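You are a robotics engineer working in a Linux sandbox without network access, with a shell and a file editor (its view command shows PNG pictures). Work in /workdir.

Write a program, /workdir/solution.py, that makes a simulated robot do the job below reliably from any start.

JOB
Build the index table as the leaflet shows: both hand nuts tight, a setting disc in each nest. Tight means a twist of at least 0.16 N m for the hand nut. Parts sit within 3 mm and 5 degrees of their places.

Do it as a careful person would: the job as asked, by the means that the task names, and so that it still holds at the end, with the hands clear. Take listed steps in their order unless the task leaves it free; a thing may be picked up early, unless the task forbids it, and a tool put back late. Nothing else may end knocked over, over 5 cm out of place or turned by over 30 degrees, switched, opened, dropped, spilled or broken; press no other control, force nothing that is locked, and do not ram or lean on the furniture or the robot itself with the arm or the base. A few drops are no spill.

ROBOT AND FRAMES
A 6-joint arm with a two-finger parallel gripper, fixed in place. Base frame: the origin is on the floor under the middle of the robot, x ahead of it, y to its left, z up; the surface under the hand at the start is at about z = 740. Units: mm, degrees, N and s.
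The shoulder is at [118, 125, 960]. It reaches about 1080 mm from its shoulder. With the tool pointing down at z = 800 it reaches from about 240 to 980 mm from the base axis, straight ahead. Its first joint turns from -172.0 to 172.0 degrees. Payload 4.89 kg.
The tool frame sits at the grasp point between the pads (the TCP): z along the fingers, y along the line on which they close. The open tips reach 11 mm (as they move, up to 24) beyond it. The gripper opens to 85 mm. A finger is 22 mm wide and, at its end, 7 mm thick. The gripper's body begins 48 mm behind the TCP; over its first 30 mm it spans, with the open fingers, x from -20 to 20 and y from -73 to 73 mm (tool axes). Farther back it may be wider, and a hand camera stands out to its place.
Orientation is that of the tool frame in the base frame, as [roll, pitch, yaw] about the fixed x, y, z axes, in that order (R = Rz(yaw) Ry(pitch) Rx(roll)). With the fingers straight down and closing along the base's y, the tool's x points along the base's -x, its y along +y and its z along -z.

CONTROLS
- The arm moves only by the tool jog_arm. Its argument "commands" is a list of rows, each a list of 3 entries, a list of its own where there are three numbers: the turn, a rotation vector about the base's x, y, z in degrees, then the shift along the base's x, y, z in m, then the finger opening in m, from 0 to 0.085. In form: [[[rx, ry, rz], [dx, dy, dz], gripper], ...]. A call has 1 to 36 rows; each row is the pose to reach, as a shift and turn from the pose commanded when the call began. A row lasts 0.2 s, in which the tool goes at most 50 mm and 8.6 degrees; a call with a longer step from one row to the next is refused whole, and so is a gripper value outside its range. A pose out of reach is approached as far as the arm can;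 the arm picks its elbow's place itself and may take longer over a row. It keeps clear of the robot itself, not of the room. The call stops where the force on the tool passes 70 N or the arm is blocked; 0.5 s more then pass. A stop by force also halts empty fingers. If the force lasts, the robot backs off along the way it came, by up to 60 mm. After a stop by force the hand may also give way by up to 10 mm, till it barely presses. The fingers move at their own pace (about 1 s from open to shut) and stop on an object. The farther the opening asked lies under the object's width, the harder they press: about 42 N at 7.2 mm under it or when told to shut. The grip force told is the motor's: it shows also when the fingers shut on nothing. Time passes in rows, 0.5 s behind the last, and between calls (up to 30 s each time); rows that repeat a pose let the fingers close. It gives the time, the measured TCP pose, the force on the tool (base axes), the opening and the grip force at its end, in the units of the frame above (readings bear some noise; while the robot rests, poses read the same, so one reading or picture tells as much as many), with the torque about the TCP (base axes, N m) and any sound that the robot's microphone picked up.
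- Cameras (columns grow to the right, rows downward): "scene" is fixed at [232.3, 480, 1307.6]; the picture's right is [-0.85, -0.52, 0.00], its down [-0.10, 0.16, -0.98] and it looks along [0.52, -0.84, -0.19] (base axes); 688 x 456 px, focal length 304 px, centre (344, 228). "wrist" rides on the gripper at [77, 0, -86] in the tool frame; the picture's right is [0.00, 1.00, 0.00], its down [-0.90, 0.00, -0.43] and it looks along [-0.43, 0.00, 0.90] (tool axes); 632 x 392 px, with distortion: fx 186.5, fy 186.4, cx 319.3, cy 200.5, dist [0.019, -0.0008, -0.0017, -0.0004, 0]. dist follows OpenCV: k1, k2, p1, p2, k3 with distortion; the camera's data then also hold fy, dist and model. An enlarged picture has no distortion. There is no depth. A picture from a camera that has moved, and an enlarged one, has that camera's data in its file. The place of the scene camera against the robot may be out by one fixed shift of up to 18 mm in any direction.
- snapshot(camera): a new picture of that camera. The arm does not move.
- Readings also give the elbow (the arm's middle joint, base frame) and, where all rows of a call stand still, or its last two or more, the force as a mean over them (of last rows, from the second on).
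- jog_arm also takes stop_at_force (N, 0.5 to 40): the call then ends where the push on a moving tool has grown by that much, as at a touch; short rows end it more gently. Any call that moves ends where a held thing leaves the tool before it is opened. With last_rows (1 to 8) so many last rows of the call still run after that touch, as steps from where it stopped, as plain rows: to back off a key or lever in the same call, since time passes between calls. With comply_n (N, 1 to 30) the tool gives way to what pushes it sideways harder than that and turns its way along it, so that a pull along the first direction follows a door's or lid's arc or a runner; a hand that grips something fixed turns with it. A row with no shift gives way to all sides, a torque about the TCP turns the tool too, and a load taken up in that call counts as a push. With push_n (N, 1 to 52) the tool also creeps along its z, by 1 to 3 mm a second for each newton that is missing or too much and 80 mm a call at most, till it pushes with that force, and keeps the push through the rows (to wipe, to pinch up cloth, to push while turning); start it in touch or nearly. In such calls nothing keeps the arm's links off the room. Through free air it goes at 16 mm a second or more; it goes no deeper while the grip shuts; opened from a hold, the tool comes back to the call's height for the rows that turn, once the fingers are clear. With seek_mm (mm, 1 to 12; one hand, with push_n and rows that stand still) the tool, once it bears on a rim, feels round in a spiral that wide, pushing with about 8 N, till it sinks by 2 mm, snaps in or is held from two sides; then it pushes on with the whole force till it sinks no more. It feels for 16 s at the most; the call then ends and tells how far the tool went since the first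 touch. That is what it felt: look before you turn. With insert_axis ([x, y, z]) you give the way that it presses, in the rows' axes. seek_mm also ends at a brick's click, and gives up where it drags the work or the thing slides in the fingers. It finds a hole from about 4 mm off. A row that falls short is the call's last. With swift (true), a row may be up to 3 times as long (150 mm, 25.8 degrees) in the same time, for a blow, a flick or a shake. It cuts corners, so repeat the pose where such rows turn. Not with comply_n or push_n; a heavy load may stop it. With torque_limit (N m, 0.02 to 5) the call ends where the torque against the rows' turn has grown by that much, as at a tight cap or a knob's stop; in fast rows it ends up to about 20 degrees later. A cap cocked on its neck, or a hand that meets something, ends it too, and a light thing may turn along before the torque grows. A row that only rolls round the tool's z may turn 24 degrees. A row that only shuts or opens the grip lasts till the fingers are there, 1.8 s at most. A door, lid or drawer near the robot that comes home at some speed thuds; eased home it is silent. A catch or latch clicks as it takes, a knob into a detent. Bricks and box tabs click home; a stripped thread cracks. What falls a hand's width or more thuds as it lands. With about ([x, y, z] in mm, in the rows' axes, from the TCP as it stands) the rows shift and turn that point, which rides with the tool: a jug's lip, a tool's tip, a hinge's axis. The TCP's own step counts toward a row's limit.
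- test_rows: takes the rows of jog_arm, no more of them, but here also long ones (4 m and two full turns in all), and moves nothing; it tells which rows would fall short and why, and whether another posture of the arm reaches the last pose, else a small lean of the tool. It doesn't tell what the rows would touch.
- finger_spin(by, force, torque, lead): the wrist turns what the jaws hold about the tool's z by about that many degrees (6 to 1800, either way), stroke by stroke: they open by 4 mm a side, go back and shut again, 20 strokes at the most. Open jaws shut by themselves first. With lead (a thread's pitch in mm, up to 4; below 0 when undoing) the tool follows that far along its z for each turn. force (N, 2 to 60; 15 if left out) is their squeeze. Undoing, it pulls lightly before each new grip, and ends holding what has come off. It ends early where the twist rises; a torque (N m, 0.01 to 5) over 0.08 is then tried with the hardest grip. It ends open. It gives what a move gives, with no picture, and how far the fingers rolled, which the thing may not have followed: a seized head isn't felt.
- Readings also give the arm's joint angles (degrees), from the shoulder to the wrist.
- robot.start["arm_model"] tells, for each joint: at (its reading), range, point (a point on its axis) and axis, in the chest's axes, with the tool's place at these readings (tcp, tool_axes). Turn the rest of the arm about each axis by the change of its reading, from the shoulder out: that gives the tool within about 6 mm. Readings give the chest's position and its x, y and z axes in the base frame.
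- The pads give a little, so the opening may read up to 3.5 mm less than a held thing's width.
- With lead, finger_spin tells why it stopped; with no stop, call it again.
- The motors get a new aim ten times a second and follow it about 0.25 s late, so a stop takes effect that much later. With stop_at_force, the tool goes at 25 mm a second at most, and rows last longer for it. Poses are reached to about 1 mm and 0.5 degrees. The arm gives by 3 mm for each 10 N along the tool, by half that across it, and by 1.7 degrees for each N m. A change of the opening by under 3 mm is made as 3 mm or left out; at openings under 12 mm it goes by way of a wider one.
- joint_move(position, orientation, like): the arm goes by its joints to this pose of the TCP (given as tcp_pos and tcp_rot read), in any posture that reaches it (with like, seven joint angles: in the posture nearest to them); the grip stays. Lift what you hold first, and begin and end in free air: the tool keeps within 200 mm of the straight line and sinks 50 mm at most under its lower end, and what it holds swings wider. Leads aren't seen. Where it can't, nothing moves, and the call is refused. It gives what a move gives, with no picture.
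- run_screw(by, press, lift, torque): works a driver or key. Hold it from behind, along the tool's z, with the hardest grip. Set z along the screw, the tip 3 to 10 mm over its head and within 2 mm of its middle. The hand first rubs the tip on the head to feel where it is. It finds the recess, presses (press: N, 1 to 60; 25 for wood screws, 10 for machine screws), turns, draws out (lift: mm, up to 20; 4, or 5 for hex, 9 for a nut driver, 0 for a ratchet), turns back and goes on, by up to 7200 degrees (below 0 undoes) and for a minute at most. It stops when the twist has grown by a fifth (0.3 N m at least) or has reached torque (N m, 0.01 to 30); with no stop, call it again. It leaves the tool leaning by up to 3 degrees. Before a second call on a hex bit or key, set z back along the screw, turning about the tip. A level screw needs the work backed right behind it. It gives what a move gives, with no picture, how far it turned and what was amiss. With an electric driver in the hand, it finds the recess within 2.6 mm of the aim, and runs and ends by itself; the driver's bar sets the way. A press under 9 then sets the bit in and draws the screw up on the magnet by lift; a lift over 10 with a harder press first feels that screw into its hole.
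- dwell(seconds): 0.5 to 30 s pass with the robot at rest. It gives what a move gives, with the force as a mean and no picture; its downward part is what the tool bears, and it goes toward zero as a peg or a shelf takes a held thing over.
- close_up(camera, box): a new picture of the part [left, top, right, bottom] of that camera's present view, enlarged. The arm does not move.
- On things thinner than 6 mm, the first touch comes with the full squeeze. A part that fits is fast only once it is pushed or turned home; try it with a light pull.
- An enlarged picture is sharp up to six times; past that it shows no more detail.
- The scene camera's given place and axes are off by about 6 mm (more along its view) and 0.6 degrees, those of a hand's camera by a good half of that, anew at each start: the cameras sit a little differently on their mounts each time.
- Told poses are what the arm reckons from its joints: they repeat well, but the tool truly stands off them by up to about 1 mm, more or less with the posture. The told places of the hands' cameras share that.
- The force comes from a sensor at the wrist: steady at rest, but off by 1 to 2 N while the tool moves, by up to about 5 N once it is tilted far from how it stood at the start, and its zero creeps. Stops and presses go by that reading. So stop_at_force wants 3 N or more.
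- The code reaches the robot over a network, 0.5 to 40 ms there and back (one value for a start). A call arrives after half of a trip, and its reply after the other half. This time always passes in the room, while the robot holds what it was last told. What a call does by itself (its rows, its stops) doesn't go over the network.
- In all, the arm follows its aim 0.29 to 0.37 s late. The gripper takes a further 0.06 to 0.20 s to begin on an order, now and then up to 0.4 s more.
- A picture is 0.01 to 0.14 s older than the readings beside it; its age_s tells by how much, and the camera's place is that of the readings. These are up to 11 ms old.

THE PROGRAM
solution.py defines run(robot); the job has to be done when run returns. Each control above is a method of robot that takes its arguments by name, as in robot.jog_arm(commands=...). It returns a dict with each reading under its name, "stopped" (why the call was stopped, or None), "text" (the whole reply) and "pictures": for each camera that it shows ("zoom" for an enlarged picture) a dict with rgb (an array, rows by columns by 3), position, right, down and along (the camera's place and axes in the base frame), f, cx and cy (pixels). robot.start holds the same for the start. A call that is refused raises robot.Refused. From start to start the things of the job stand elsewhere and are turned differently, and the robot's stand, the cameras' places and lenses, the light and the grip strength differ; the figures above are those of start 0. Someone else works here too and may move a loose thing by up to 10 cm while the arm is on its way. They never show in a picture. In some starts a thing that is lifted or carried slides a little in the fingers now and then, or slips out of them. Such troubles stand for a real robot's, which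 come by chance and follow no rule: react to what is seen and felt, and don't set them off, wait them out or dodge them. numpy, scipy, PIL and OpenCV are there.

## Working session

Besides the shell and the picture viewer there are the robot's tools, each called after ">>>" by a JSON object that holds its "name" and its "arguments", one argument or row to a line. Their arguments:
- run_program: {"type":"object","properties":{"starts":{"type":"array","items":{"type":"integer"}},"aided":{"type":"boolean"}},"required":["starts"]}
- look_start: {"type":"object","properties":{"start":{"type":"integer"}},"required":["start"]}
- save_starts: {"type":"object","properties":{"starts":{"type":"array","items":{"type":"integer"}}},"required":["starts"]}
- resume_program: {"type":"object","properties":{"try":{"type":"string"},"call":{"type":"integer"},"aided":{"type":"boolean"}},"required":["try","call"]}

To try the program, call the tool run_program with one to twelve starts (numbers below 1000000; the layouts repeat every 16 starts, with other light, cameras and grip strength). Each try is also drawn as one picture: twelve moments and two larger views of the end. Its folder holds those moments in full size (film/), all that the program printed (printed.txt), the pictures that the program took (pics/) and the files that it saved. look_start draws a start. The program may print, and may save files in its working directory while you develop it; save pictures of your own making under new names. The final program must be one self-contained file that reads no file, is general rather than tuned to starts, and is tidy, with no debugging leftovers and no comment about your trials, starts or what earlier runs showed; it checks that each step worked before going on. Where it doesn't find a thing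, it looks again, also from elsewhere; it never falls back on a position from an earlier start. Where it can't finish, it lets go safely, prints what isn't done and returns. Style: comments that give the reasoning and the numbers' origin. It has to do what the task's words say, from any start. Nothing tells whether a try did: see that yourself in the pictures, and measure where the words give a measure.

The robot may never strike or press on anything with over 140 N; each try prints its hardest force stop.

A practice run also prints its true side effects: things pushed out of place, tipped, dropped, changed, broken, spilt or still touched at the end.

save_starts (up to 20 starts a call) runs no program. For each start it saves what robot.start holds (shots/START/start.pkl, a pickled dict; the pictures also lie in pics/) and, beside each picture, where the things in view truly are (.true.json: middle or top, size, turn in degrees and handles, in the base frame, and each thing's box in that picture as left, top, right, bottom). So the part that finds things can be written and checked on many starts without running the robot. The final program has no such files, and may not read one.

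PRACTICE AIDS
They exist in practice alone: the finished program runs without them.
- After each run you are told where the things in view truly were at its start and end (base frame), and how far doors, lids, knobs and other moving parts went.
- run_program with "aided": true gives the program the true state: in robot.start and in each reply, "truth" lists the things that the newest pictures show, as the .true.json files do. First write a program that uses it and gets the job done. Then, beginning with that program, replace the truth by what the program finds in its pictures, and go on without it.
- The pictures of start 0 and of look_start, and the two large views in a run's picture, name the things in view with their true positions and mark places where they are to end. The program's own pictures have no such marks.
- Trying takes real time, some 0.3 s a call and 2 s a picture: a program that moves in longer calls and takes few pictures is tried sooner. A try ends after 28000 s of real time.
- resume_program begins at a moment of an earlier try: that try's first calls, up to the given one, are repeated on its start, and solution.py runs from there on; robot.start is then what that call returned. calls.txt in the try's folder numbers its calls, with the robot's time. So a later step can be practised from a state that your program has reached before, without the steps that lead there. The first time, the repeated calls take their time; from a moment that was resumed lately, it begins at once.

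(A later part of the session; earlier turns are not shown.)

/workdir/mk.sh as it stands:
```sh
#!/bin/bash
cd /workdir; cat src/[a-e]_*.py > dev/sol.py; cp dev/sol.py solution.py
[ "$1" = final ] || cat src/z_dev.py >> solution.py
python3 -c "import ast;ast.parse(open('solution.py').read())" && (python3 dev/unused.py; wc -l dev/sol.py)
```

```bash
cd /workdir && cat src/d_bench.py
```

```text
# ---------------------------------------------------------------------------- what lies where

FOUND = 0.4      # share of a thing's edges that a close picture shows at the least; a wrong place gives under 0.3
SURE = 0.6       # a share that clutter doesn't reach by chance


def distinct(found):
    """Those of some sightings, the best first, that don't lie at the place of a better one."""
    return [(score, thing) for k, (score, thing) in enumerate(found)
            if all(np.linalg.norm(thing.middle - other.middle) > 10 for _, other in found[:k])]


class Bench:
    """Finds the things on the table and moves the hand among them."""

    def __init__(self, arm):
        self.arm = arm
        self.table = ROUGH_TABLE_Z
        self.blueness = arm.wide.table_tint()[0]            # the hand starts over the table
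        self.bed = None
        self.loose, self.built = [], []
        self.bare = self.plan(arm.wide, 0).bare             # where the table has last been seen
        self.ever_bare = np.zeros_like(self.bare)           # where it has been seen since the calibration
        self.room = np.full(CELLS.shape[:2], 1000.0)        # distance to unknown things such as the leaflet
        self.inland = self.room                             # distance to those or to the table's edge
        self.refuted = []                                   # sightings that a close look didn't bear out
        self.strays = []                                    # where small things lie that fit no upright part

    def plan(self, view, height):
        return Plan(view, self.table + height, self.blueness)

    def things(self, but=None):
        return [t for t in (self.bed, *self.built, *self.loose) if t and t is not but]

    def solids(self, but=None):
        return [s for t in self.things(but) for s in t.solids()]

    def cloud(self, but=None):
        return np.vstack([np.zeros((0, 3)), *[t.at(t.kind.cloud) for t in self.things(but)]])

    def missing(self, kind):
        return sum(t.kind.name == kind.name for t in self.things()) < kind.count

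    def possible(self, thing):
        """Whether a sighting keeps out of the table and all other things, whose edges and print can mimic a part."""
        points = np.vstack([thing.at(thing.kind.edges[:, :3] * [1, 1, part]) for part in (0.25, 0.5, 0.75)])
        z = points[:, 2]
        inside = [(apart(points, np.array([x, y])) < radius - 2) & (bottom + 1 < z) & (z < top - 1)
                  for x, y, radius, bottom, top in self.solids()]
        inside.append((np.abs((points - self.bed.pose[:3]) @ attitude(self.bed.pose)) < BED_SIZE - 2).all(1))
        on_table = self.inland[cell_of(thing.middle)] > -12 and thing.pose[2] > self.table - 5
        return on_table and np.any(inside, 0).mean() < 0.25

    def floating(self, thing):
        cloud = self.cloud()
        support = cloud[apart(cloud, thing.pose) < thing.kind.radius + 5, 2].max(initial=self.table)
        return thing.pose[2] > support + 8 + thing.kind.radius * np.sin(np.radians(tilt(thing.pose)))

    def doubted(self, thing):
        """Whether a sighting has proved wrong before, or is a small one off the free table."""
        return (any(t.kind is thing.kind and np.linalg.norm((t.pose - thing.pose)[:3]) < 10 for t in self.refuted)
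                or (thing.kind.radius < 25 and self.inland[cell_of(thing.pose)] < 0))

    def assembly(self):
        """The bed with all that is built on it, as one thing."""
        bed, axes = self.bed.pose, attitude(self.bed.pose)
        parts = [Thing(t.kind, level((t.pose[:3] - bed[:3]) @ axes, t.pose[3] - bed[3]))
                 for t in (self.bed, *self.built)]
        solids = [s for t in parts for s in t.solids()]
        return Thing(Kind("assembly", [], solids, [np.hstack(t.edges()) for t in parts], period=360), bed)

    def move_bed(self, pose):
        old = Thing(BED, self.bed.pose.copy())
        self.bed.pose[[0, 1, 3]] = pose[[0, 1, 3]]
        for thing in self.built:
            place = self.bed.at((thing.pose[:3] - old.pose[:3]) @ attitude(old.pose))
            thing.pose = level(place, thing.pose[3] + pose[3] - old.pose[3])

    # ---- looking round

    def overview(self, attempt=0):
        """Pictures of the whole table from above.  Each attempt takes them from other places."""
        arm, views = self.arm, []
        height, radius = ((450, 720), (380, 620), (380, 790))[attempt % 3]
        arm.opening = 85.0
        self.rise()
        left = list(np.arange(-86, 155, 22) + 7 * (attempt % 3))      # bearings; further right is the robot's body
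        while True:
            # Each picture shows where the table goes on.  The hand stays over it, as the room is unknown.
            spread = bearing(CELLS[self.bare & (np.linalg.norm(CELLS, axis=2) < 1100)])
            if len(spread) < 1000:
                spread = bearing(arm.tcp) + np.array([-12, 12])
            low, high = np.percentile(spread, [0.3, 99.7])
            wanted = [b for b in left if low < b < high]
            if not wanted:
                return views
            b = min(wanted, key=lambda b: abs(b - bearing(arm.tcp)))
            left.remove(b)
            # The picture's long side runs outward, across the table's whole depth.
            spot = radius * heading(b) + (self.table + height) * UP
            self.travel(Hand(spot + 50 * heading(b - 90), b - 90, 0.0).within_reach(), floor=330)
            views.append(arm.enlarge([130, 0, 510, 235]))       # the part of the view above the fingers
            self.bare |= self.plan(views[-1], 0).bare

    def find_bed(self, views):
        """The bed's pose, found by its orange stripe, or None."""
        kind, found = self.assembly().kind if self.bed else BED, []
        for view in views:
            for middle, across in self.plan(view, BED_TOP).stripes():
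                for yaw in (across, across + 180):
                    pose = level(middle - STRIPE_X * heading(yaw) + self.table * UP, yaw)
                    pose = search(view, kind, pose, 6, 2, (-2, -1, 0, 1, 2))
                    found.append(fit([view], kind, pose, [10, 10, 10, 3, 0, 0], (5, 3, 2, 2)))
        pose, share = max(found, key=lambda f: f[1], default=(None, 0))
        return np.r_[pose[:2], self.table, pose[3:]] if share > 0.6 else None

    def calibrate(self, overviews):
        """The camera sits up to 10 mm off its told place.  Views of the bed from all sides tell how; the
        leaning ones tell the camera's height on the tool from the table's."""
        arm, views = self.arm, []
        for twist, height, lean in zip(range(-150, 151, 60), (170, 200, 220) * 2, (0, 22, 0) * 2):
            hand = facing(self.bed.pose[:3] + height * UP, twist, lean)
            self.travel(hand.moved(-(30 - lean) * heading(hand.yaw)).within_reach(), floor=140)
            views.append(arm.look_at(self.bed.at(BED_TOP * UP), 150))
        views += [view for view in overviews if view.sees(self.bed.edges()[0]).mean() > 0.7]
        x, share = fit(views, BED, np.r_[self.bed.pose, arm.mount], [20, 20, 10, 5, 0, 0, 6, 6, 8, 1, 1, 1, 0.5, 0.5],
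                       (10, 8, 6, 4, 3, 2, 1.2, 0.8, 0.8))
        if share > 0.65:
            self.bed.pose, arm.mount, self.table = x[:6], x[6:], x[2]
        return share > 0.65

    def take_stock(self, views):
        """Lists the loose parts that the pictures show."""
        sightings, before, self.loose = [], self.loose, []
        self.bare, unseen = np.zeros_like(self.bare), np.ones_like(self.bare)
        for view in views:
            view.remount(self.arm.mount)
            plan = self.plan(view, 8)
            self.bare |= plan.bare
            unseen &= ~plan.seen
            for middle, radius in plan.blobs():
                for kind in PARTS:
                    if kind.blob[0] < radius < kind.blob[1]:
                        pose, share = locate(view, kind, level(middle + self.table * UP), 8 + kind.radius / 6)
                        thing = Thing(kind, pose)
                        # Print on the leaflet or on a carton has no bare table round it.
                        around = plan.bare[cell_of(thing.at(arc(kind.radius + 20, 0, 36)[:, :3]))].mean()
                        score = share - 8 * colour_miss([view], thing, plan.table_tint) - max(0, 0.35 - around)
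                        score += 0.1 * any(t.kind is kind and apart(t.pose, pose) < 6 for t in before)
                        sightings.append((score, thing))
        # What several pictures agree on comes first.
        sightings = [(score, thing) for score, thing in sightings if score > (SURE if self.doubted(thing) else 0.33)]
        votes = [sum(s for s, t in sightings if t.kind is thing.kind and apart(t.pose, thing.pose) < 8) + score
                 for score, thing in sightings]
        for k in np.argsort(votes)[::-1]:
            thing = sightings[k][1]
            if self.missing(thing.kind) and all(apart(t.pose, thing.pose) > 22 for t in self.loose + self.built):
                self.loose.append(thing)
        self.bare |= unseen & self.ever_bare
        self.map_table()

    def map_table(self):
        """What isn't a known thing is an obstacle if it is large and has always been there, else a stray."""
        known, table = np.zeros((2, *self.bare.shape), np.uint8)
        known[cell_of(self.cloud())] = 1
        self.bare |= cv2.dilate(known, np.ones((11, 11))) > 0      # with their sides and shadows
        # Only the largest area counts, as a patch of the floor can look like the table.
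        _, labels, stats, _ = cv2.connectedComponentsWithStats(np.uint8(self.bare | self.ever_bare))
        cv2.fillConvexPoly(table, cv2.convexHull(cv2.findNonZero(np.uint8(labels == 1 + stats[1:, 4].argmax()))), 1)
        self.bare &= table > 0
        self.ever_bare |= self.bare
        covered = np.uint8(table & ~self.ever_bare)
        unknown = covered & cv2.dilate(cv2.erode(covered, np.ones((21, 21))), np.ones((41, 41)))     # over 50 mm wide
        self.room, self.inland = (depth_within(free) - depth_within(~free) for free in (unknown == 0, table > unknown))
        small = cv2.morphologyEx(np.uint8(table & ~self.bare) - unknown, cv2.MORPH_OPEN, np.ones((3, 3)))
        _, labels, stats, _ = cv2.connectedComponentsWithStats(small)
        spots = [CELLS[labels == k].mean(0) for k in np.flatnonzero(np.abs(stats[:, 4] * CELL ** 2 - 2100) < 2000)]
        self.strays = [spot for spot in spots if self.bare[cell_of(spot + arc(45, 0, 36)[:, :3])].mean() > 0.45]

    # ---- finding a part that has fallen

    def look_round(self, middle, radius):
        """Pictures of a ball from three sides, and the table's tint."""
        views = []
        for twist in (-100, 0, 100):
            hand = facing(np.r_[middle[:2], self.table + 190], twist)
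            self.travel(self.vantage(hand.moved(-15 * heading(hand.yaw))), floor=140)
            views.append(self.arm.look_at(middle, radius))
        return views, self.arm.enlarge([130, 0, 510, 235]).table_tint(self.blueness)

    def upright_guesses(self, views, kind, place, reach, n):
        """The best places at any height where a part's round edges show in all views."""
        middle = np.r_[place[:2], self.table]
        shifts = (grid(reach, 2.5) + np.arange(0, 100, 3)[:, None, None] * UP).reshape(-1, 3)
        edges = Thing(kind, level(middle)).edges(slice(kind.n_centred))
        scores = sum(view.match(*edges, shifts, 2.5, ()) for view in views)
        for thing in self.things():
            if thing.kind is kind:
                scores[np.linalg.norm(middle + shifts - thing.pose[:3], axis=1) < 9] = -9
        for k in peaks(scores, shifts, n, 10):
            for way_up in filter(None, (kind, kind.reverse)):
                yield way_up, search(views[1], way_up, level(middle + shifts[k]), 2.4, 1.2)

    def fallen_guesses(self, views, kind, place, reach, table_tint):
        """The best places of a part on its side, resting on whatever is under it, and the best for each direction."""
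        relief, cloud = np.zeros(CELLS.shape[:2], np.float32), self.cloud()
        np.maximum.at(relief, cell_of(cloud), cloud[:, 2] - self.table)
        middle, shifts, yaws = np.r_[place[:2], self.table], grid(reach, 2.5), np.arange(0, kind.period, 12)
        shifts[:, 2] = cv2.dilate(relief, np.ones((3, 3)))[cell_of(middle + shifts)]
        # Two arcs are easily mimicked by other things' edges, so the colour counts here already.
        scores = np.array([sum(view.match(*thing.edges(), shifts, 2.5, ()) for view in views)
                           - 8 * colour_miss(views, thing, table_tint, (), shifts)
                           for thing in (Thing(kind, level(middle, yaw)) for yaw in yaws)])
        best = [(scores[:, k].argmax(), k) for k in peaks(scores.max(0), shifts, reach // 12, 10)]
        for direction, k in {*best, *enumerate(scores.argmax(1))}:
            yield kind, level(middle + shifts[k], yaws[direction])

    def leaning_guesses(self, views, kind, middle):
        """The best poses of a part at several tilts.  It may lean on the bed; a nut rests on its boss at 49 degrees."""
        shifts = (grid(12.5, 2.5) + np.arange(-7.5, 8, 2.5)[:, None, None] * UP).reshape(-1, 3)
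        for angle in (16, 27, 38, 49):
            found = []
            for slant, yaw in product(angle * heading(np.arange(0, 360, 20)), range(0, kind.period or 1, 15)):
                thing = Thing(kind, np.r_[0, 0, 0, yaw, slant[:2]])
                thing.pose[:3] = middle - thing.middle
                scores = sum(view.match(*thing.edges(), shifts, 2.5, ()) for view in views)
                found.append((scores.max(), thing.pose + level(shifts[scores.argmax()])))
            for _, pose in sorted(found, key=lambda f: -f[0])[:3]:
                yield kind, pose

    def rocked_guesses(self, views, wheel):
        """A wheel's bore shows however it leans, so other tilts are tried about that."""
        top = wheel.kind.height * UP
        for slant in grid(24, 8):
            thing = Thing(wheel.kind, np.r_[0, 0, 0, wheel.pose[3], slant[:2]])
            thing.pose[:3] = wheel.at(top) - thing.at(top)
            yield wheel.kind, search(views[1], wheel.kind, thing.pose, 2.4, 1.2)

    def sightings(self, views, guesses, table_tint):
        """Fits the guesses to pictures from several sides.  Returns scores and things, the best first."""
        solids, found = self.solids(), []
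        for (kind, guess), slant in product(guesses, (0, 15)):
            spread = [5, 5, 5, 5 * bool(kind.period), slant, slant]
            thing = Thing(kind, fit(views, kind, guess, spread, (3, 3, 2, 2, 1.2, 0.8, 0.8), solids)[0])
            # Seen edge on, a face fits any straight line.
            sights = np.array([view.eye - thing.middle for view in views])
            faced = (sights @ attitude(thing.pose)[:, 2] > 0.6 * np.linalg.norm(sights, axis=1)).any()
            if faced and self.possible(thing):
                # The views disagree by about half a mm, so each judges the edges with that much play.
                shares = [fit([view], kind, thing.pose, [0.5, 0.5, 0, 0, 0, 0], (0.6, 0.35), solids)[1]
                          for view in views]
                score = sum(shares) / max(2, np.count_nonzero(shares))
                score -= 8 * colour_miss(views, thing, table_tint, solids)
                # A tilt, or the few edges of a side or underside, may settle on wrong ones, so these must fit better.
                score -= 0.1 * bool(tilt(thing.pose)) + 0.1 * bool(kind.turned)
                found.append((score - 0.2 * (self.doubted(thing) or self.floating(thing)), thing))
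        return sorted(found, key=lambda f: -f[0])

    def leads(self, views, table_tint, kind, place, seat):
        """The likeliest spots for a part within 140 mm of a place: two for an upright one, two for one on its side."""
        ways = [[*self.upright_guesses(views, kind, place, 140, 10), *self.upright_guesses(views, kind, seat, 0, 1)]]
        if kind.on_side:
            ways.append(self.fallen_guesses(views, kind.on_side, place, 140, table_tint))
        best = [f for guesses in ways for f in distinct(self.sightings(views, guesses, table_tint))[:2]]
        return [thing.middle for score, thing in sorted(best, key=lambda f: -f[0]) if score > 0.15]

    def identify(self, views, table_tint, kind, spot):
        """The best score and sighting of a part close to a spot, however it lies."""
        guesses = list(self.upright_guesses(views, kind, spot, 15, 3))
        if kind.on_side:
            guesses += self.fallen_guesses(views, kind.on_side, spot, 15, table_tint)
        found = self.sightings(views, guesses, table_tint)
        if found and not kind.on_side:
            found += self.sightings(views, self.rocked_guesses(views, found[0][1]), table_tint)
        elif kind.on_side and not (found and found[0][0] > SURE):
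            # A leaning part fits none of these well, but it lies at the spot or at the best of them.
            for _, thing in distinct([(1, Thing(kind, level(spot - kind.height / 2 * UP))), *found[:1]]):
                for way_up in filter(None, (kind, kind.reverse)):
                    found += self.sightings(views, self.leaning_guesses(views, way_up, thing.middle), table_tint)
        return max(found, key=lambda f: f[0], default=(0, None))

    def hunt(self, kind, places, seat, least):
        """Looks closely at the strays, and at whatever resembles a missing part round some places."""
        def spots():
            for stray in sorted(self.strays, key=lambda s: apart(s, places[0]))[:4]:
                yield stray + (self.table + 14) * UP
            for k, place in enumerate(places):
                if all(apart(place, other) > 40 for other in places[:k]):
                    yield from self.leads(*self.look_round(np.r_[place[:2], self.table + 40], 140), kind, place, seat)

        examined = []
        for spot in spots():
            if all(np.linalg.norm(spot - other) > 10 for other in examined):
                examined.append(spot)
                score, thing = self.identify(*self.look_round(spot, kind.radius + 30), kind, spot)
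                if score > least:
                    thing.pose[2] = max(thing.pose[2], self.table)
                    self.loose.append(thing)
                    self.map_table()
                if not self.missing(kind):
                    return

    # ---- keeping track

    def begin(self):
        """Finds the bed and all parts; one that isn't found would be an unknown obstacle, too."""
        views, calibrated = [], False
        for attempt in range(3):
            try:
                views += self.overview(attempt)
                if not calibrated:
                    pose = self.find_bed(views)
                    self.bed = None if pose is None else Thing(BED, pose)
                    calibrated = self.bed and self.calibrate(views)
            except Setback as setback:
                print(f"looking round: {setback}")
            if calibrated:
                self.take_stock(views)
                if not any(map(self.missing, PARTS)):
                    break
        if not calibrated:
            raise GiveUp("the bed plate wasn't found")

    def look_again(self, kind, last_seen, seat):
        """Looks round afresh, until all parts of a kind are accounted for."""
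        for attempt in range(3):
            views = self.overview(attempt)
            pose = self.find_bed(views)
            if pose is not None and (apart(pose, self.bed.pose) > 3 or abs(wrap(pose[3] - self.bed.pose[3])) > 2):
                self.move_bed(pose)
            self.take_stock(views)
            if self.missing(kind):
                # A part close against the bed doesn't show as a stray, so later rounds take in its ends and sides.
                places = [[last_seen, seat], *([self.bed.at(way * side) for way in (1, -1)]
                                               for side in np.array([[150, 0, 0], [0, 90, 0]]))][attempt]
                self.hunt(kind, places, seat, FOUND - 0.03 * attempt)      # clutter scores up to 0.33
            if not self.missing(kind):
                return

    def free_spot(self, thing, space):
        """The nearest bare spot where a part can be gripped from straight above, with `space` round it if it can be."""
        taken = ~cv2.morphologyEx(np.uint8(self.bare), cv2.MORPH_CLOSE, np.ones((5, 5))).astype(bool)
        taken[cell_of(self.cloud(but=thing))] = True
        margin = np.minimum(depth_within(~taken), self.room - 30) - thing.kind.radius
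        # Upright, the hand reaches 900 mm from the first joint with room to hover.
        usable = (margin > 10) & (np.abs(apart(CELLS, SHOULDER) - 665) < 215)
        if not usable.any():
            raise GiveUp(f"no free spot for the {thing.kind.name}")
        cost = apart(CELLS, thing.pose) + 10 * np.maximum(0, space - margin)
        return CELLS[usable][cost[usable].argmin()] + self.table * UP

    # ---- moving about

    def leeway(self, middles, radii):
        """How far some balls keep from the unknown things, whose height isn't known either."""
        return (self.room[cell_of(middles)] - radii).min()

    def clearances(self, hand, opening, cloud):
        """How far the hand keeps from the unknown things and from the known ones."""
        middles, radii = hand.balls(opening)
        cloud = cloud[apart(cloud, hand.tcp) < 320]
        above = np.maximum(0, middles[:, None, 2] - cloud[:, 2])
        gaps = np.hypot(apart(middles[:, None], cloud), above).min(1, initial=1000) - radii
        return self.leeway(middles, radii), gaps.min()

    def vantage(self, hand):
        """A pose to look from, drawn towards the robot as far as its reach and the unknown things demand."""
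        for _ in range(12):
            if hand.reachable() and self.leeway(*hand.balls(85)) > 10:
                break
            hand = hand.moved(-15 * heading(bearing(hand.tcp)))
        return hand.within_reach()

    def rise(self):
        """Straight up till the fingers are above all parts."""
        hand = self.arm.hand
        if hand.tcp[2] < self.table + 170:
            self.arm.move(hand.moved((self.table + 170 - hand.tcp[2]) * UP).within_reach(), rest=0)

    def travel(self, goal, grip=None, floor=55.0):
        """Goes to a pose round the unknown things and just over the known ones, at least `floor` over the table."""
        start, opening = self.arm.hand, self.arm.width if grip else max(self.arm.width, self.arm.opening)
        total, tipping = start.turn_to(goal), goal.lean - start.lean
        inward = -heading(bearing(start.tcp + goal.tcp))

        def route(detour):
            n = int(max((apart(start.tcp, goal.tcp) + 2 * detour) / 20, np.hypot(total, tipping) / 7.6)) + 1
            return [Hand(start.tcp + t * (goal.tcp - start.tcp) + 4 * t * (1 - t) * detour * inward,
                         start.yaw + t * total, start.lean + t * tipping) for t in np.linspace(0, 1, n + 1)]

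        def outline(hand):
            """Middles, radii and lowest heights of all that moves."""
            middles, radii = hand.balls(opening)
            lows = middles[:, 2] - radii
            if not grip:
                return middles, radii, lows
            foot = grip.foot(hand)
            return np.vstack([middles, foot]), np.r_[radii, grip.thing.kind.radius], np.r_[lows, foot[2]]

        def cost(detour):
            gaps = [self.leeway(*outline(hand)[:2]) for hand in route(detour)]
            return detour + 30 * max(0, min(20, gaps[0], gaps[-1]) - min(gaps))

        hands = route(min((0, 40, 80, 130, 200), key=cost))
        cloud, heights = self.cloud(but=grip and grip.thing), []
        for hand in hands:
            middles, radii, lows = outline(hand)
            near = cloud[apart(cloud, hand.tcp) < 320]
            under = np.where(apart(middles[:, None], near) < radii[:, None] + 25, near[:, 2] + 12, 0)
            heights.append(hand.tcp[2] + (under.max(1, initial=self.table + floor) - lows).max())
        heights[0], heights[-1] = max(heights[0], start.tcp[2]), max(heights[-1], goal.tcp[2])
        # Ramps of 30 mm a stage, since the arm cuts corners.  It doesn't dip between two high stretches.
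        stage = np.arange(len(hands))
        heights = (np.array(heights) - 30 * np.abs(stage[:, None] - stage)).max(1)
        heights = np.minimum(np.maximum.accumulate(heights), np.maximum.accumulate(heights[::-1])[::-1])
        hands = [h.moved((z - h.tcp[2]) * UP).within_reach() for h, z in zip(hands, heights)]
        if abs(total) < 3.8 * len(hands) and not grip:
            hands = hands[:-1:2] + hands[-1:]
        if not self.arm.follow([*hands, goal._replace(yaw=start.yaw + total)], rest=2):
            raise Setback("the arm was stopped on its way")
        if np.linalg.norm(self.arm.force) > 12:
            raise Setback("the hand met something on its way")
```

```bash
cd /workdir && sed -n 1,330p src/e_job.py
```

```text
# ---------------------------------------------------------------------------- the steps

HOVER = 55.0          # the TCP's height over a thing's top for a close picture
PALM = 48.0           # the gripper's body begins this far behind the TCP
BACK, FORTH = -38, 54  # leans, a quarter turn apart, at which camera and gripper stay clear of the table
TIGHT = 0.225         # the 0.16 N m asked for, plus the thread's own friction and the sensor's noise

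# `seat` gives the part's pose at the end; the top of what it goes onto stands `entry` higher.
Step = namedtuple("Step", "name kind seat entry")


@dataclass
class Grip:
    """How a thing lies in the hand."""
    thing: Thing
    offset: np.ndarray      # its foot in the tool frame
    spin: float             # its yaw less the hand's
    lean: float             # the hand's lean at which it is level

    def foot(self, hand):
        return hand.tcp + hand.axes @ self.offset

    def hand_at(self, foot, yaw):
        hand = Hand(foot, yaw, self.lean)
        return hand.moved(-hand.axes @ self.offset)


def planned_grip(thing, yaw, lean):
    kind = thing.kind
    if lean == 0:
        return Grip(thing, (kind.tips + fingertip(kind.width)) * UP, thing.pose[3] - yaw, 0.0)
    # Leaning, the tips' lower corner goes deepest; the pads touch the part 6 mm along the tips from it.
    tips = (kind.tips if kind.width < kind.radius or kind is NUT else 2.5) + 6 * np.sin(np.radians(lean))
    offset = np.array([-5, 0, fingertip(kind.width)]) - tips * Hand(None, yaw, lean).axes[2]
    return Grip(thing, offset, thing.pose[3] - yaw, lean)


def fallen(thing):
    """Whether a part has to be turned in the hand.  A small one rights itself from a slight lean."""
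    return bool(thing.kind.turned) or tilt(thing.pose) > (12 if thing.kind.on_side else 3)


def sits(kind, pose, seat):
    """Whether a measured pose is that of the seat, well within what the task allows.  The driver is aimed later."""
    turned = abs(wrap(pose[3] - seat[3], kind.period)) if kind.period > 45 else 0
    return (apart(pose, seat) < 1.8 and abs(pose[2] - seat[2]) < 2 and tilt(pose) < 3
            and turned < (15 if kind is DRIVER else 3.5))


def jaws(kind, play):
    return min(85.0, kind.width + play)


class Job:
    def __init__(self, robot):
        self.arm = Arm(robot)
        self.bench = Bench(self.arm)
        self.grip = None
        self.done = {}          # the part of each step that has been done
        self.shunned = []       # hand poses in which the present part couldn't be gripped

    def built(self, kind):
        return next(t for t in self.bench.built if t.kind is kind)

    def look_at(self, thing, margin):
        kind = thing.kind
        return self.arm.look_at(thing.at(0.6 * kind.height * UP), max(kind.radius, kind.height / 2 + 10) + margin)

    def held(self):
        """The held thing, with its pose as the arm's reading and the grip tell it."""
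        grip, axes = self.grip, self.arm.axes
        turned = axes @ Hand(None, -grip.spin, grip.lean).axes.T
        yaw = bearing(turned[:, 0])
        grip.thing.pose = np.r_[self.arm.tcp + axes @ grip.offset, yaw, turn_of(turned @ turn(-yaw * UP))[:2]]
        return grip.thing

    def note_grip(self, thing, pose):
        axes = self.arm.axes
        lean = np.degrees(np.arcsin(attitude(pose)[:, 2] @ axes[:, 0]))
        offset = (pose[:3] - self.arm.tcp) @ axes * [1, 0, 1]       # the fingers centre it
        self.grip = Grip(thing, offset, pose[3] - bearing(axes[:, 1]) - 90, lean)

    # ---- choosing how to hold a part

    def unease(self, hand, opening, cloud):
        """What speaks against a pose: little clearance above all, then a wound-up wrist."""
        if not hand.reachable():
            return np.inf
        gaps = self.bench.clearances(hand, opening, cloud)
        return sum(max(0, 25 - gap) + 5 * max(0, 6 - gap) for gap in gaps) + abs(hand.posture()[2]) / 40

    def dislike(self, hand):
        """Speaks against grips much like one that has failed: those whose fingers stand in the same places."""
        return sum(max(0, 40 - abs(wrap(hand.yaw - other.yaw, 180))
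                       - 2 * np.degrees(np.linalg.norm((hand.axes - other.axes)[:, 2]))) for other in self.shunned)

    def placing(self, grip, seat, cloud):
        """The best hand yaw to set a part down with, and what speaks against it."""
        kind = grip.thing.kind
        period = kind.period if kind.period > 45 else 15        # nuts and round parts may sit at any yaw
        yaws = seat[3] - grip.spin + np.arange(0, 360, period)
        hands = [grip.hand_at(seat[:3], yaw) for yaw in yaws]
        costs = np.array([self.unease(hand, jaws(kind, 12), cloud) for hand in hands])
        if kind in (DRIVER, PULLEY):        # the camera has to see the driver's nose
            costs += np.abs(wrap(yaws - seat[3])) / 10
        if kind is PULLEY:                  # the wrist needs a quarter turn in hand
            costs += [max(0, abs(hand.posture()[2]) - 110) / 2 for hand in hands]
        return yaws[costs.argmin()], costs.min()

    def choose_grip(self, thing, seat):
        """The best grip that the arm reaches, upright if it can be.  Returns the hand's yaw and the grip."""
        kind, cloud = thing.kind, self.bench.cloud(but=thing)
        # The pads lie best on two lobes of a nut.
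        yaws = thing.pose[3] + 22.5 + np.arange(0, 360, 45 if kind is NUT else 7.5)
        for lean in (0, *range(10, 51, 5)):
            options = []
            for yaw in yaws:
                grip = planned_grip(thing, yaw, lean)
                hand = grip.hand_at(thing.pose[:3], yaw)
                if hand.moved((HOVER + 15) * UP).reachable():
                    cost = self.unease(hand, jaws(kind, 18), cloud) + self.dislike(hand)
                    cost += abs(self.arm.hand.turn_to(hand)) / 200
                    if kind.period > 45 and lean == 0:
                        cost += self.placing(grip, seat, cloud)[1]
                    options.append((cost, yaw, grip))
            cost, yaw, grip = min(options, key=lambda o: o[0], default=(np.inf, 0, None))
            if cost < np.inf:
                return yaw, grip
        self.bench.refuted.append(thing)
        raise Setback(f"the {kind.name} lies out of reach")

    # ---- picking up and setting down

    def sight(self, thing, reach, yaws=None):
        """Measures a loose part from where the hand is, and sees which way up it lies."""
        view, solids = self.look_at(thing, reach + 5), self.bench.solids(but=thing)
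        pose, share = locate(view, thing.kind, thing.pose, reach, yaws, solids)
        kind, other = thing.kind, thing.kind.reverse
        if other:
            other_pose, other_share = locate(view, other, thing.pose, reach, yaws, solids)
            if other_share > max(share + 0.1, SURE):
                kind, pose, share = other, other_pose, other_share
        if share < FOUND:
            self.bench.refuted.append(thing)
            raise Setback(f"the {kind.name} isn't where it was")
        thing.kind, thing.pose = kind, pose

    def reach_for(self, hand):
        if not self.arm.feel(hand, 7):
            self.shunned.append(hand)
            raise Setback("the fingers met something on the way down")

    def grasp(self, width):
        arm = self.arm
        arm.set_opening(0.0)
        if abs(arm.width - width) > 3.5:
            self.shunned.append(arm.hand)
            raise Setback("the grip failed")
        arm.holding = width

    def pick(self, thing, seat):
        arm, bench, kind = self.arm, self.bench, thing.kind
        yaw, grip = self.choose_grip(thing, seat)
        arm.opening = 85.0
        hand = grip.hand_at(thing.pose[:3], yaw)
        bench.travel(hand.moved((thing.pose[2] + kind.height + HOVER - hand.tcp[2]) * UP), floor=40)
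        self.sight(thing, 15)
        if thing.kind is not kind:
            self.stand_up(thing)
            raise Setback(f"the {kind.name} lay upside down")
        pose = thing.pose
        if kind.period:
            yaw += wrap(pose[3] - grip.spin - yaw, kind.period)
        hand = grip.hand_at(pose[:3], yaw)
        arm.opening = jaws(kind, 18)
        arm.move(hand.moved((kind.height - kind.tips + 12) * UP), step=15, rest=2)
        self.reach_for(hand)
        thing.pose, share = locate(self.look_at(thing, 8), kind, pose, 4, [0], bench.solids(but=thing))
        if share < FOUND or apart(pose, thing.pose) > 3:
            self.shunned.append(hand)
            raise Setback(f"the {kind.name} isn't between the fingers")
        self.grasp(kind.width)
        self.note_grip(thing, thing.pose)

    def turning_grips(self, thing):
        """The ways to grip a fallen part: the hand, the width, and the part's kind and grip when it is set down."""
        kind, after = thing.kind, thing.kind.turned or thing.kind
        if after is kind:       # leaning; a wheel's hub can only be gripped along its axis
            spin, angle = bearing(attitude(thing.pose)[:, 2]) - thing.pose[3], tilt(thing.pose)
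            ways = [(spin + half, way * first, way * (first - angle)) for half, way in ((0, -1), (180, 1))
                    for first in (np.arange(angle, -1, -6) if kind.on_side else [angle])]
        elif after.turned:      # upside down
            ways = [(spin, BACK, FORTH) for spin in np.arange(22.5, 360, 45)]
        else:
            ways = [(spin + half, *leans) for spin in range(0, 360, kind.period)
                    for half, leans in ((0, (BACK, FORTH)), (180, (FORTH, BACK)))]
            # Where neither is within reach, it is taken by its faces and first laid elsewhere.
            ways += [(spin, lean, lean) for spin in (90, 270) for lean in (0, 25, 50)]
        for spin, lean, last in ways:
            then, width = (kind, after.height) if lean == last else (after, kind.width)
            # The pads meet a small part at its middle, near their corner that is lowest while the part is flat.
            over = 0 if after.on_side or after.turned else kind.tips + 3 - kind.height / 2
            pad = np.array([-5 * np.sign(lean if after.turned else last), 0, fingertip(width) - 3 + over])
            hand = Hand(thing.middle, thing.pose[3] + spin, lean)
            tcp = hand.tcp - hand.axes @ pad
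            corner = min((tcp + hand.axes @ [x, 0, fingertip(width)])[2] for x in (-11, 11))
            tcp[2] += max(0, self.bench.table + 2.5 - corner)
            foot = (hand.tcp - tcp) @ hand.axes - then.height / 2 * hand._replace(lean=last).axes[2]
            if min(lean, last) >= BACK:
                yield hand._replace(tcp=tcp), width, then, Grip(thing, foot, -spin * (then is kind), last)

    def best_turn(self, thing, cloud):
        """What speaks against the best of the turning grips, and that grip."""
        return min(((self.unease(hand, width + 16, cloud) + self.unease(hand.moved(45 * UP), width + 16, cloud)
                     + self.dislike(hand) + 100 * (hand.lean == grip.lean) + abs(hand.lean + grip.lean) / 5,
                     hand, width, then, grip)
                    for hand, width, then, grip in self.turning_grips(thing)), key=lambda o: o[0])

    def turn_over(self, thing):
        """The hand takes a fallen part leaning one way, and sets it down leaning the other."""
        arm = self.arm
        cost, hand, width, then, grip = self.best_turn(thing, self.bench.cloud(but=thing))
        if cost == np.inf:
            raise Setback(f"the {then.name} lies out of reach")
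        arm.opening = width + 16
        self.bench.travel(hand.moved(45 * UP))
        self.reach_for(hand)
        self.grasp(width)
        thing.kind, self.grip = then, grip
        arm.move(hand.moved(45 * UP))
        self.set_down(space=100)
        arm.move(arm.hand.moved(45 * UP), step=15)

    def stand_up(self, thing):
        """Stands a part up if it has fallen over, by a quarter turn at a time."""
        for _ in range(5):
            if fallen(thing):
                # Seen along its axis, a part on its side shows its place best.
                top = thing.pose[3] if thing.kind.turned else bearing(attitude(thing.pose)[:, 2])
                hand = Hand(thing.pose[:3] + (thing.kind.height + HOVER) * UP, top, 0.0)
                self.arm.opening = 85.0
                self.bench.travel(self.bench.vantage(hand.moved(yaw=180 * (abs(hand.posture()[2]) > 150))), floor=60)
                self.sight(thing, 20, np.arange(-24, 25, 3))
            if not fallen(thing):
                return
            self.turn_over(thing)
        raise Setback(f"the {thing.kind.name} couldn't be stood up")

    def carry(self, foot, yaw):
        floor = 10 + max(t.kind.height for t in self.bench.loose)     # any of them may have been moved into the way
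        self.bench.travel(self.grip.hand_at(foot, yaw), self.grip, floor)

    def withdraw(self, step):
        """Draws the held part straight up if it is on its post or peg.  Returns whether it came free."""
        seat, pose = step.seat(), self.held().pose
        rise = seat[2] + step.entry + 5 - pose[2]
        return apart(pose, seat) > 8 or rise < 1 or self.arm.feel(self.arm.hand.moved(rise * UP), 15)

    def take(self, thing, step):
        self.pick(thing, step.seat())
        if not self.withdraw(step):
            raise Setback(f"the {step.kind.name} is stuck on its post")

    def release(self):
        thing, self.grip = self.held(), None
        self.arm.set_opening(jaws(thing.kind, 12))
        return thing

    def set_down(self, space=40):
        """Sets the held part on the table, where it can be gripped again."""
        arm, bench, grip, kind = self.arm, self.bench, self.grip, self.grip.thing.kind
        grip.lean = np.clip(grip.lean, BACK, FORTH)
        cloud = bench.cloud(but=grip.thing)

        def cost(yaw):
            hand = grip.hand_at(spot, yaw)
            ahead = self.best_turn(Thing(kind, level(spot, yaw + grip.spin)), cloud)[0] if kind.turned else 0
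            return self.unease(hand, jaws(kind, 12), cloud) + abs(arm.hand.turn_to(hand)) / 10 + min(ahead, 200)

        for _ in range(4):
            spot = bench.free_spot(self.held(), space)
            yaw = min(arm.hand.yaw + np.arange(-180, 180, 15), key=cost)
            self.carry(spot + (DRIVER.height + 5) * UP, yaw)
            arm.feel(grip.hand_at(spot - 3 * UP, yaw), 5)
            if self.held().pose[2] < spot[2] + 6:
                break
            bench.bare[apart(CELLS, spot) < 70] = False       # something has been moved there
        thing = self.release()
        thing.pose = level(np.r_[thing.pose[:2], spot[2]], thing.pose[3])

    def put_right(self, thing, step):
        """Brings a part that has fallen over, or onto something else, upright onto the table."""
        self.stand_up(thing)
        if tilt(thing.pose) > 3 or (thing.pose[2] > self.bench.table + 3 and apart(thing.pose, step.seat()) > 3):
            self.take(thing, step)
            self.set_down()

    # ---- putting on

    def check_work(self):
        """Measures the bed anew, as tightening a nut or someone else may have moved it."""
        work, hiding = self.bench.assembly(), self.held().solids()
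        view = self.arm.look_at(work.at(30 * UP), 150)
        seen = view.sees(work.edges()[0], [*hiding, *work.solids()])
        if seen.sum() < 30:       # a held wheel can hide nearly all of it
            return
        visible = Kind("assembly", [], work.kind.solids, [work.kind.edges[seen]], period=360)
        pose, share = fit([view], visible, work.pose, [3, 3, 0, 1, 0, 0], (3, 2, 1.2, 0.8, 0.8), hiding)
        if share < 0.3:
            raise Setback("the bed isn't where it was")
        # One picture is good to about 1 mm, so a shift as small as that is only partly believed.
        belief = 1.0 if apart(pose, work.pose) > 2 else 0.35 * (seen.sum() > 100)
        self.bench.move_bed(work.pose + belief * (pose - work.pose))

    def check_grip(self):
        """Measures the held part, which may have slid in the fingers."""
        thing = self.held()
        kind, view, yaws = thing.kind, self.look_at(thing, 12), np.arange(-14, 15, 2)
        pose, share = locate(view, kind, thing.pose, 4, yaws)
        free, _ = refine([view], kind, pose)
        # One picture tells the height less well than the grip did, so only a clear change is believed.
        askew = False
        if share < 0.55 or apart(pose, thing.pose) > 1.5 or abs(free[2] - pose[2]) > 1.3 or tilt(free - pose) > 1.5:
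            tries = [locate(view, kind, thing.pose + level(drop * UP), 10, yaws) for drop in np.arange(-12, 5, 1.5)]
            pose, share = max((refine([view], kind, pose) for pose, _ in tries), key=lambda f: f[1])
            askew = tilt(pose - thing.pose) > 2.5
            pose, share = locate(view, kind, np.r_[pose[:4], thing.pose[4:]], 1, [0])
        if askew or share < FOUND + 0.1:
            raise Setback(f"the {kind.name} lies askew in the fingers")
        self.note_grip(thing, pose)
```

```bash
cd /workdir && sed -n 331,640p src/e_job.py; cat src/z_dev.py
```

```text
    def lower(self, height):
        """Lowers the held part to 2.5 mm under a height, or until it bears, giving way sideways to the post.
        Returns how far above that height its foot is."""
        self.arm.feel(self.arm.hand.moved((height - 2.5 - self.held().pose[2]) * UP), 7, comply_n=2.5)
        return self.held().pose[2] - height

    def thread_on(self, seat, entry, yaw, rest):
        """Lowers the held part to `rest` over its seat, and returns how far above the seat it came to bear.
        Where it catches on a rim, a post's tip or its shoulder, the hand feels round for the way in."""
        arm = self.arm
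        arm.move(self.grip.hand_at(seat[:3] + (entry + 3) * UP, yaw), step=15)
        gap = self.lower(seat[2] + rest) + rest
        for _ in range(4):
            if gap < min(entry - 2, 12):        # squares, the lock disc and threads stop a part 7 to 10 mm short
                return gap
            arm.send([arm.hand] * 3, push_n=6, seek_mm=5)
            gap = self.held().pose[2] - seat[2]
        raise Setback(f"the {self.grip.thing.kind.name} didn't go on")

    def rock_home(self, seat, yaw, gap, step):
        """Tries yaws to either side until a wheel drops past the lock disc or over the square."""
        arm, off = self.arm, 0
        for k in (0, 1, -1, 2, -2, 3, -3, 4, -4):
            if gap < 3:
                break
            off = k * step
            arm.move(arm.hand.moved(2 * UP)._replace(yaw=yaw + off), rest=0)
            gap = self.lower(seat[2])
        if gap >= 3:
            raise Setback(f"the {self.grip.thing.kind.name} didn't go home")
        if off:
            arm.roll(-off, 0.4, torque_limit=0.15)

    def key_pulley(self, seat, gap):
        """The pulley's square socket can't be seen, so it is turned under a light push until it drops."""
        arm, rocks = self.arm, 0
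        way = 1 if arm.hand.posture()[2] > 0 else -1
        for _ in range(32):
            if gap < 2.5:
                return
            arm.roll(7.5 * way, 1.3, push_n=4)
            before, gap = gap, self.held().pose[2] - seat[2]
            # On the square's lead-in the pulley takes the driver along, so there it is rocked instead.
            rocks = 4 if gap < before - 1.2 else max(0, rocks - 1)
            if rocks:
                way = -way
            if abs(arm.hand.posture()[2]) > 160:
                way = 1 if arm.hand.posture()[2] > 0 else -1
        raise Setback("the pulley didn't drop onto its square")

    def driver_error(self):
        """How far the driver's pin points beside the stripe, or None if it isn't seen."""
        bench, driver = self.bench, self.built(DRIVER)
        view, solids = self.arm.look_at(driver.at(np.array([15, 0, 15])), 80), bench.solids(but=driver)
        pose, _ = locate(view, DRIVER, driver.pose, 0, None, solids)
        pose, share = fit([view], DRIVER, pose, [1, 1, 2, 3, 1, 1], (1.5, 1, 0.6, 0.6), solids)
        if share < FOUND:
            return None
        driver.pose[3] = pose[3]
        return wrap(pose[3] - bench.bed.pose[3])

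    def aim_driver(self):
        """Turns the driver by the held pulley; the square's play swallows the first two or three degrees.
        One grip is good for 25 degrees, after which a finger would meet the dial."""
        arm, turned = self.arm, 0.0
        for _ in range(7):
            self.held()
            error, twist = self.driver_error() or 0.0, arm.hand.posture()[2]
            angle = np.clip(-error, max(twist - 168, -25 - turned), min(twist + 168, 25 - turned))
            if abs(angle) < 1.2:
                return
            arm.follow([arm.hand.moved(yaw=angle)], turn_step=3)
            turned += angle

    def true_driver(self):
        """The driver turns freely on its post, so a nut or a finger may have dragged it off the stripe."""
        arm, bench, pulley = self.arm, self.bench, self.built(PULLEY)
        foot = pulley.pose[:3].copy()
        grip = planned_grip(pulley, pulley.pose[3], 0)
        yaw, _ = self.placing(grip, level(foot, bench.bed.pose[3]), bench.cloud(but=pulley))
        for attempt in range(10):
            try:
                arm.opening = jaws(PULLEY, 16)
                bench.travel(grip.hand_at(foot + (60 + 10 * (attempt % 4)) * UP, yaw))
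                error = self.driver_error()
                if error is not None and abs(error) < 2.2:
                    return
                if error is not None:
                    self.reach_for(grip.hand_at(foot, yaw))
                    self.grasp(PULLEY.width)
                    self.grip = grip
                    self.aim_driver()
            except Setback as setback:
                print(f"turning the driver: {setback}")
            self.grip, pulley.pose = None, level(foot)
            arm.set_opening(jaws(PULLEY, 12))
        print("The driver's pin wasn't seen to point to the stripe.")

    def tighten(self, seat):
        """Runs the nut down in strokes of whole lobes, so that each new grip finds the lobes as they were."""
        arm, zero, axis = self.arm, 0.02, self.arm.hand.tcp[:2]
        arm.holding = None
        for _ in range(16):
            # A torque stop comes a row late, so the last turns are slow.
            speed = 23 if self.held().pose[2] - seat[2] > 3 else 11.5
            ran = arm.roll(-45 * ((165 - arm.hand.posture()[2]) // 45), speed, push_n=4, torque_limit=0.1)
            if not ran and self.pull_tight(zero):
                if self.held().pose[2] - seat[2] > 4:
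                    raise GiveUp("the nut binds before it is home")
                return
            height = max(arm.tcp[2], seat[2] + self.grip.offset[2])
            arm.set_opening(jaws(NUT, 13))
            arm.roll(45 * ((165 + arm.hand.posture()[2]) // 45), 23)
            arm.move(arm.hand._replace(tcp=np.r_[axis, height]), rest=0)
            zero += (arm.reading["wrist_torque"][2] - zero) / 3
            arm.set_opening(0.0)
            if abs(arm.width - NUT.width) > 3.5:
                raise Setback("the nut came off its post")
        raise Setback("the nut doesn't get tight")

    def pull_tight(self, zero):
        """Turns on in small steps, as far as the wrist goes, until two readings in a row show the twist."""
        arm, last = self.arm, 0.0
        for _ in range(20):
            if arm.hand.posture()[2] > 169:
                break
            arm.follow([arm.hand.moved(yaw=-1.5 if last > TIGHT else -3)], rest=2)
            twist = arm.reading["wrist_torque"][2] - zero
            if min(twist, last) > TIGHT:
                return True
            last = twist
        return False

    def viewpoint(self, kind, seat):
        """Over a seat, and clear of the posts."""
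        return np.r_[seat[:2], max(seat[2] + kind.height + HOVER, self.bench.table + STAR_POST[2] + 40)]

    def inspect(self, thing, seat):
        """Looks at a part that has been let go of; it has to lie on its seat."""
        arm, bench, kind = self.arm, self.bench, thing.kind
        arm.move(arm.hand.moved((self.viewpoint(kind, seat) - arm.hand.tcp) * UP), step=25, rest=0)
        arm.opening = 85.0
        arm.follow([arm.hand], rest=2)
        thing.pose = seat.copy()
        view, solids = self.look_at(thing, 10), bench.solids(but=thing)
        pose, share = locate(view, kind, seat, 5, None if kind is NUT else np.arange(-12, 13, 1.5), solids)
        pose, share = max((pose, share), refine([view], kind, pose, solids), key=lambda f: f[1])
        if share < FOUND or not sits(kind, pose, seat):
            raise Setback(f"the {kind.name} doesn't sit right")
        thing.pose[3] = pose[3]

    def recheck(self):
        """Looks again at the parts that nothing holds down, as a fall or a finger may have dislodged one.
        Returns whether all are in place; if one isn't, its step counts as not done."""
        bench = self.bench
        for step, thing in self.done.items():
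            seat = step.seat()
            covered = any(apart(t.pose, seat) < 8 and t.pose[2] > seat[2] + 3 for t in bench.things())
            if covered or step.kind in (DRIVER, NUT):
                continue
            try:
                bench.travel(bench.vantage(facing(self.viewpoint(step.kind, seat), 0)))
                self.inspect(thing, seat)
            except Setback as setback:
                print(f"{step.name}, seen again: {setback}")
                bench.built.remove(self.done.pop(step))
                return False
        return True

    def put_on(self, thing, step):
        """Takes an upright part to its seat."""
        kind = step.kind
        if kind is NUT and apart(thing.pose, step.seat()) < 3:       # it may have caught its thread
            self.pick(thing, step.seat())
        else:
            self.take(thing, step)
            if self.grip.lean > 5:       # from afar, a part is first brought to where it can be gripped upright
                self.set_down()
                self.pick(thing, step.seat())
            yaw, _ = self.placing(self.grip, step.seat(), self.bench.cloud(but=thing))
            self.carry(step.seat()[:3] + (step.entry + 14) * UP, yaw)
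            self.check_work()
            self.check_grip()
            seat = step.seat()
            if kind.period > 45:
                yaw += wrap(seat[3] - self.grip.spin - yaw, kind.period)
            # The palm would meet the post before a bush is down, so the bush slides the last few mm.
            rest = max(0.0, step.entry + 5 - PALM - self.grip.offset[2])
            gap = self.thread_on(seat, step.entry, yaw, rest)
            if kind is PULLEY:
                self.key_pulley(seat, gap)
                self.aim_driver()
            elif kind in (STAR, DIAL):
                self.rock_home(seat, yaw, gap, 0.8 if kind is STAR else 1.5)
            elif kind is not NUT and gap > rest + 3:
                raise Setback(f"the {kind.name} stuck on the way down")
        if kind is NUT:
            self.tighten(step.seat())
        self.release()
        self.inspect(thing, step.seat())

    def let_go(self, step):
        """After a setback: a held part goes back onto the table; empty fingers open and rise."""
        if self.arm.holding and self.withdraw(step):
            self.set_down()
        else:
            if self.grip:
                self.held()
            self.grip = None
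            self.arm.set_opening(max(self.arm.width, jaws(step.kind, 14)))
        self.bench.rise()

    def do(self, step):
        """One step, with a fresh look round after each setback.  It is put off if an earlier one has come undone."""
        bench, kind = self.bench, step.kind
        self.shunned, thing, trouble = [], None, None
        for _ in range(12):
            try:
                if trouble:
                    self.let_go(step)
                disturbed = trouble or bench.missing(kind)
                if disturbed:
                    bench.look_again(kind, thing.pose if thing else step.seat(), step.seat())
                # What lies on the bed is in the way of the others, so it comes first.
                thing = min((t for t in bench.loose if t.kind.name == kind.name), default=None,
                            key=lambda t: apart(t.pose, bench.bed.pose) - 1000 * (t.pose[2] > bench.table + 3))
                if not thing:
                    raise GiveUp(f"no {kind.name} was found")
                if thing.kind is kind and kind is not NUT and sits(kind, thing.pose, step.seat()):
                    thing.pose = np.r_[step.seat()[:3], thing.pose[3], 0, 0]
                else:
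                    self.put_right(thing, step)
                    if disturbed and not self.recheck():
                        return
                    self.put_on(thing, step)
                bench.loose.remove(thing)
                bench.built.append(thing)
                self.done[step] = thing
                return
            except Setback as setback:
                trouble = str(setback)
                print(f"{step.name}: {trouble}")
        raise GiveUp(trouble)

    def steps(self):
        bed = self.bench.bed

        def on_post(name, kind, post, height):
            return Step(name, kind, lambda: level(bed.at(np.r_[post[:2], height]), bed.pose[3]), post[2] - height)

        def on_peg(kind, k, height, entry):
            place = PEG_CIRCLE * heading(CORNERS[k]) + height * UP
            return Step(f"{kind.name} {k + 1}", kind, lambda: level(self.built(DIAL).at(place)), entry)

        # Each seat's height is the sum of what lies under it; the nuts bear on the posts' shoulders.
        return [on_post("tall bush", TALL_BUSH, STAR_POST, 17),
                on_post("short bush", SHORT_BUSH, DRIVER_POST, 17),
                on_post("driver wheel", DRIVER, DRIVER_POST, 27),
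                on_post("star wheel", STAR, STAR_POST, 33),
                on_post("toothed pulley", PULLEY, DRIVER_POST, 58),
                on_post("hand nut on the driver post", NUT, DRIVER_POST, 78.5),
                on_post("dial plate", DIAL, STAR_POST, 57),
                on_post("hand nut on the star post", NUT, STAR_POST, 83.5),
                *[on_peg(NEST, k, 8, 8) for k in range(4)],
                *[on_peg(DISC, k, 19.7, 4.3) for k in range(4)]]

    def give_up(self, step):
        """Leaves the hand empty and clear.  A part that can't be taken to a free spot is lowered till it bears."""
        try:
            self.let_go(step)
        except (Setback, GiveUp):
            if self.arm.holding:
                self.arm.feel(self.arm.hand.moved(-150 * UP), 5)
            self.arm.set_opening(jaws(step.kind, 14))
            self.bench.rise()

    def build(self):
        self.bench.begin()
        steps, reason = self.steps(), "parts keep coming off"
        for _ in range(2 * len(steps)):
            step = next(step for step in steps if step not in self.done)
            try:
                self.do(step)
            except GiveUp as trouble:
                reason = trouble
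                break
            if step in self.done and (step.kind is NUT or step is steps[-1]):
                self.true_driver()
            if len(self.done) == len(steps) and self.recheck():
                self.bench.rise()
                print("All steps are done.")
                return
        print(f"Not done ({reason}):", ", ".join(step.name for step in steps if step not in self.done))
        self.give_up(step)


def run(robot):
    try:
        Job(robot).build()
    except (GiveUp, Setback) as reason:
        print("Not done:", reason)


# ---- development logging
import pickle as _pk, sys as _sys, traceback as _tb
np.set_printoptions(precision=2, suppress=True, linewidth=200)
_LOG = open('dev.txt', 'w', buffering=1); _V = []; _N = [0]
def _log(*a): print(*a, file=_LOG)
_print = print
def print(*a, **k):
    _print(*a, **k)
    if 'file' not in k: _print('>>>', *a, file=_LOG)
def _who():
    f = _sys._getframe(2); n = []
    while f and len(n) < 2:
        if f.f_code.co_name not in ('follow', 'move', 'feel', 'look_at', 'enlarge', '_send', '_enl', '_loc', '<lambda>', 'locate', '<genexpr>', 'roll'): n.append(f.f_code.co_name)
        f = f.f_back
    return '<'.join(n)
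_s0 = Arm.send
def _send(self, hands, **o):
    _N[0] += 1
    try: return _s0(self, hands, **o)
    finally:
        r = self.reading; h = hands[-1]
        _log('#%d t=%.1f %s n=%d p=%s y=%.1f l=%.1f e=%s r=%s F=%s T=%s w=%.1f %s %s' % (_N[0], r['time_s'], _who(), len(hands), np.round(self.tcp, 1), wrap(h.yaw), h.lean, np.round(self.tcp - h.tcp, 1), np.round(turn_of(self.axes @ h.axes.T), 1), r['contact_force'], r['wrist_torque'], r['gripper_width'], (r['stopped'] or '')[8:60], [l[:80] for l in r['text'].split('\n') if any(w in l.lower() for w in ('sound', 'heard', 'thud', 'click', 'crack'))] or ''))
Arm.send = _send
_e0 = Arm.enlarge
def _enl(self, box):
    _N[0] += 1; v = _e0(self, box); v.n = _N[0]; _V.append((_N[0], _who(), v.tcp, v.tool, v.opening, self.mount.copy())); _log('#%d picture %s' % (_N[0], _who())); return v
Arm.enlarge = _enl
_f0 = fit; _F = []; _H = []
def fit(views, kind, pose, spread, windows, solids=()):
    x, q = _f0(views, kind, pose, spread, windows, solids)
    c = _sys._getframe(1).f_code.co_name
    if c in ('sightings', '<listcomp>'): pass
    elif c not in ('locate', 'find_bed', 'refine'):
        _log('   fit', c, kind.name, 'q=%.2f' % q, 'x', x, 'd', x - pose); _F.append((getattr(views[-1], 'n', 0), kind.name, np.array(pose), x.copy(), q, list(solids)))
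    return x, q
_l0 = locate
def locate(view, kind, pose, reach, yaws=None, solids=()):
    x, q = _l0(view, kind, pose, reach, yaws, solids)
    c = _sys._getframe(1).f_code.co_name
    if c != 'take_stock' and reach != 10:
        _log('   locate', c, kind.name, 'q=%.2f' % q, 'x', x, 'd', (x - pose)[:4]); _F.append((view.n, kind.name, np.array(pose), x.copy(), q, list(solids)))
    return x, q
_rf0 = refine
def refine(views, kind, pose, solids=()):
    x, q = _rf0(views, kind, pose, solids); c = _sys._getframe(1).f_code.co_name
    if c != '<genexpr>': _log('   refine', c, kind.name, 'q=%.2f' % q, 'x', x, 'd', x - pose)
    return x, q
_t0 = Bench.take_stock
def _ts(self, views):
    _t0(self, views); _log('   stock missing', [k.name for k in PARTS if self.missing(k)], [(t.kind.name, *np.round(t.pose[:2]).tolist()) for t in self.loose], 'strays', [np.round(s[:2]).tolist() for s in self.strays])
    cv2.imwrite('map%d.png' % _N[0], np.dstack([np.uint8(self.bare) * 200, np.uint8(np.clip(self.room, 0, 255)), np.uint8(self.room < 0) * 255]))
Bench.take_stock = _ts
def _way(k): return 'up' if not k.turned else 'flipped' if k.turned.turned else 'side'
_h0 = Bench.identify; _I = []
def _state(self, views, kind, spot, seat, tt):
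    _I.append(([v.n for v in views], kind.name, spot, seat, tt, self.table, self.bed.pose.copy(), [(t.kind.name, t.pose.copy()) for t in self.built + self.loose]))
def _hunt(self, views, tt, kind, spot):
    _state(self, views, kind, spot, None, tt); s, t = _h0(self, views, tt, kind, spot)
    _log('>>> hunt #%d at' % views[0].n, np.round(spot), 'best %.2f' % s, *((_way(t.kind), np.round(t.pose - level(self.table * UP))) if t else ()))
    return s, t
Bench.identify = _hunt
_ld0 = Bench.leads
def _leads(self, views, tt, kind, place, seat):
    _state(self, views, kind, place, seat, tt); r = _ld0(self, views, tt, kind, place, seat)
    _log('>>> hunt #%d wide' % views[0].n, np.round(place[:2]), np.round(r).tolist())
    return r
Bench.leads = _leads
_r0 = run
def run(robot):
    try: _r0(robot)
    finally: _pk.dump((_V, _F), open('views.pkl', 'wb')); _pk.dump(_I, open('hunts.pkl', 'wb'))
```

```bash
cd /workdir && ./mk.sh
```

```text
1751 dev/sol.py
```

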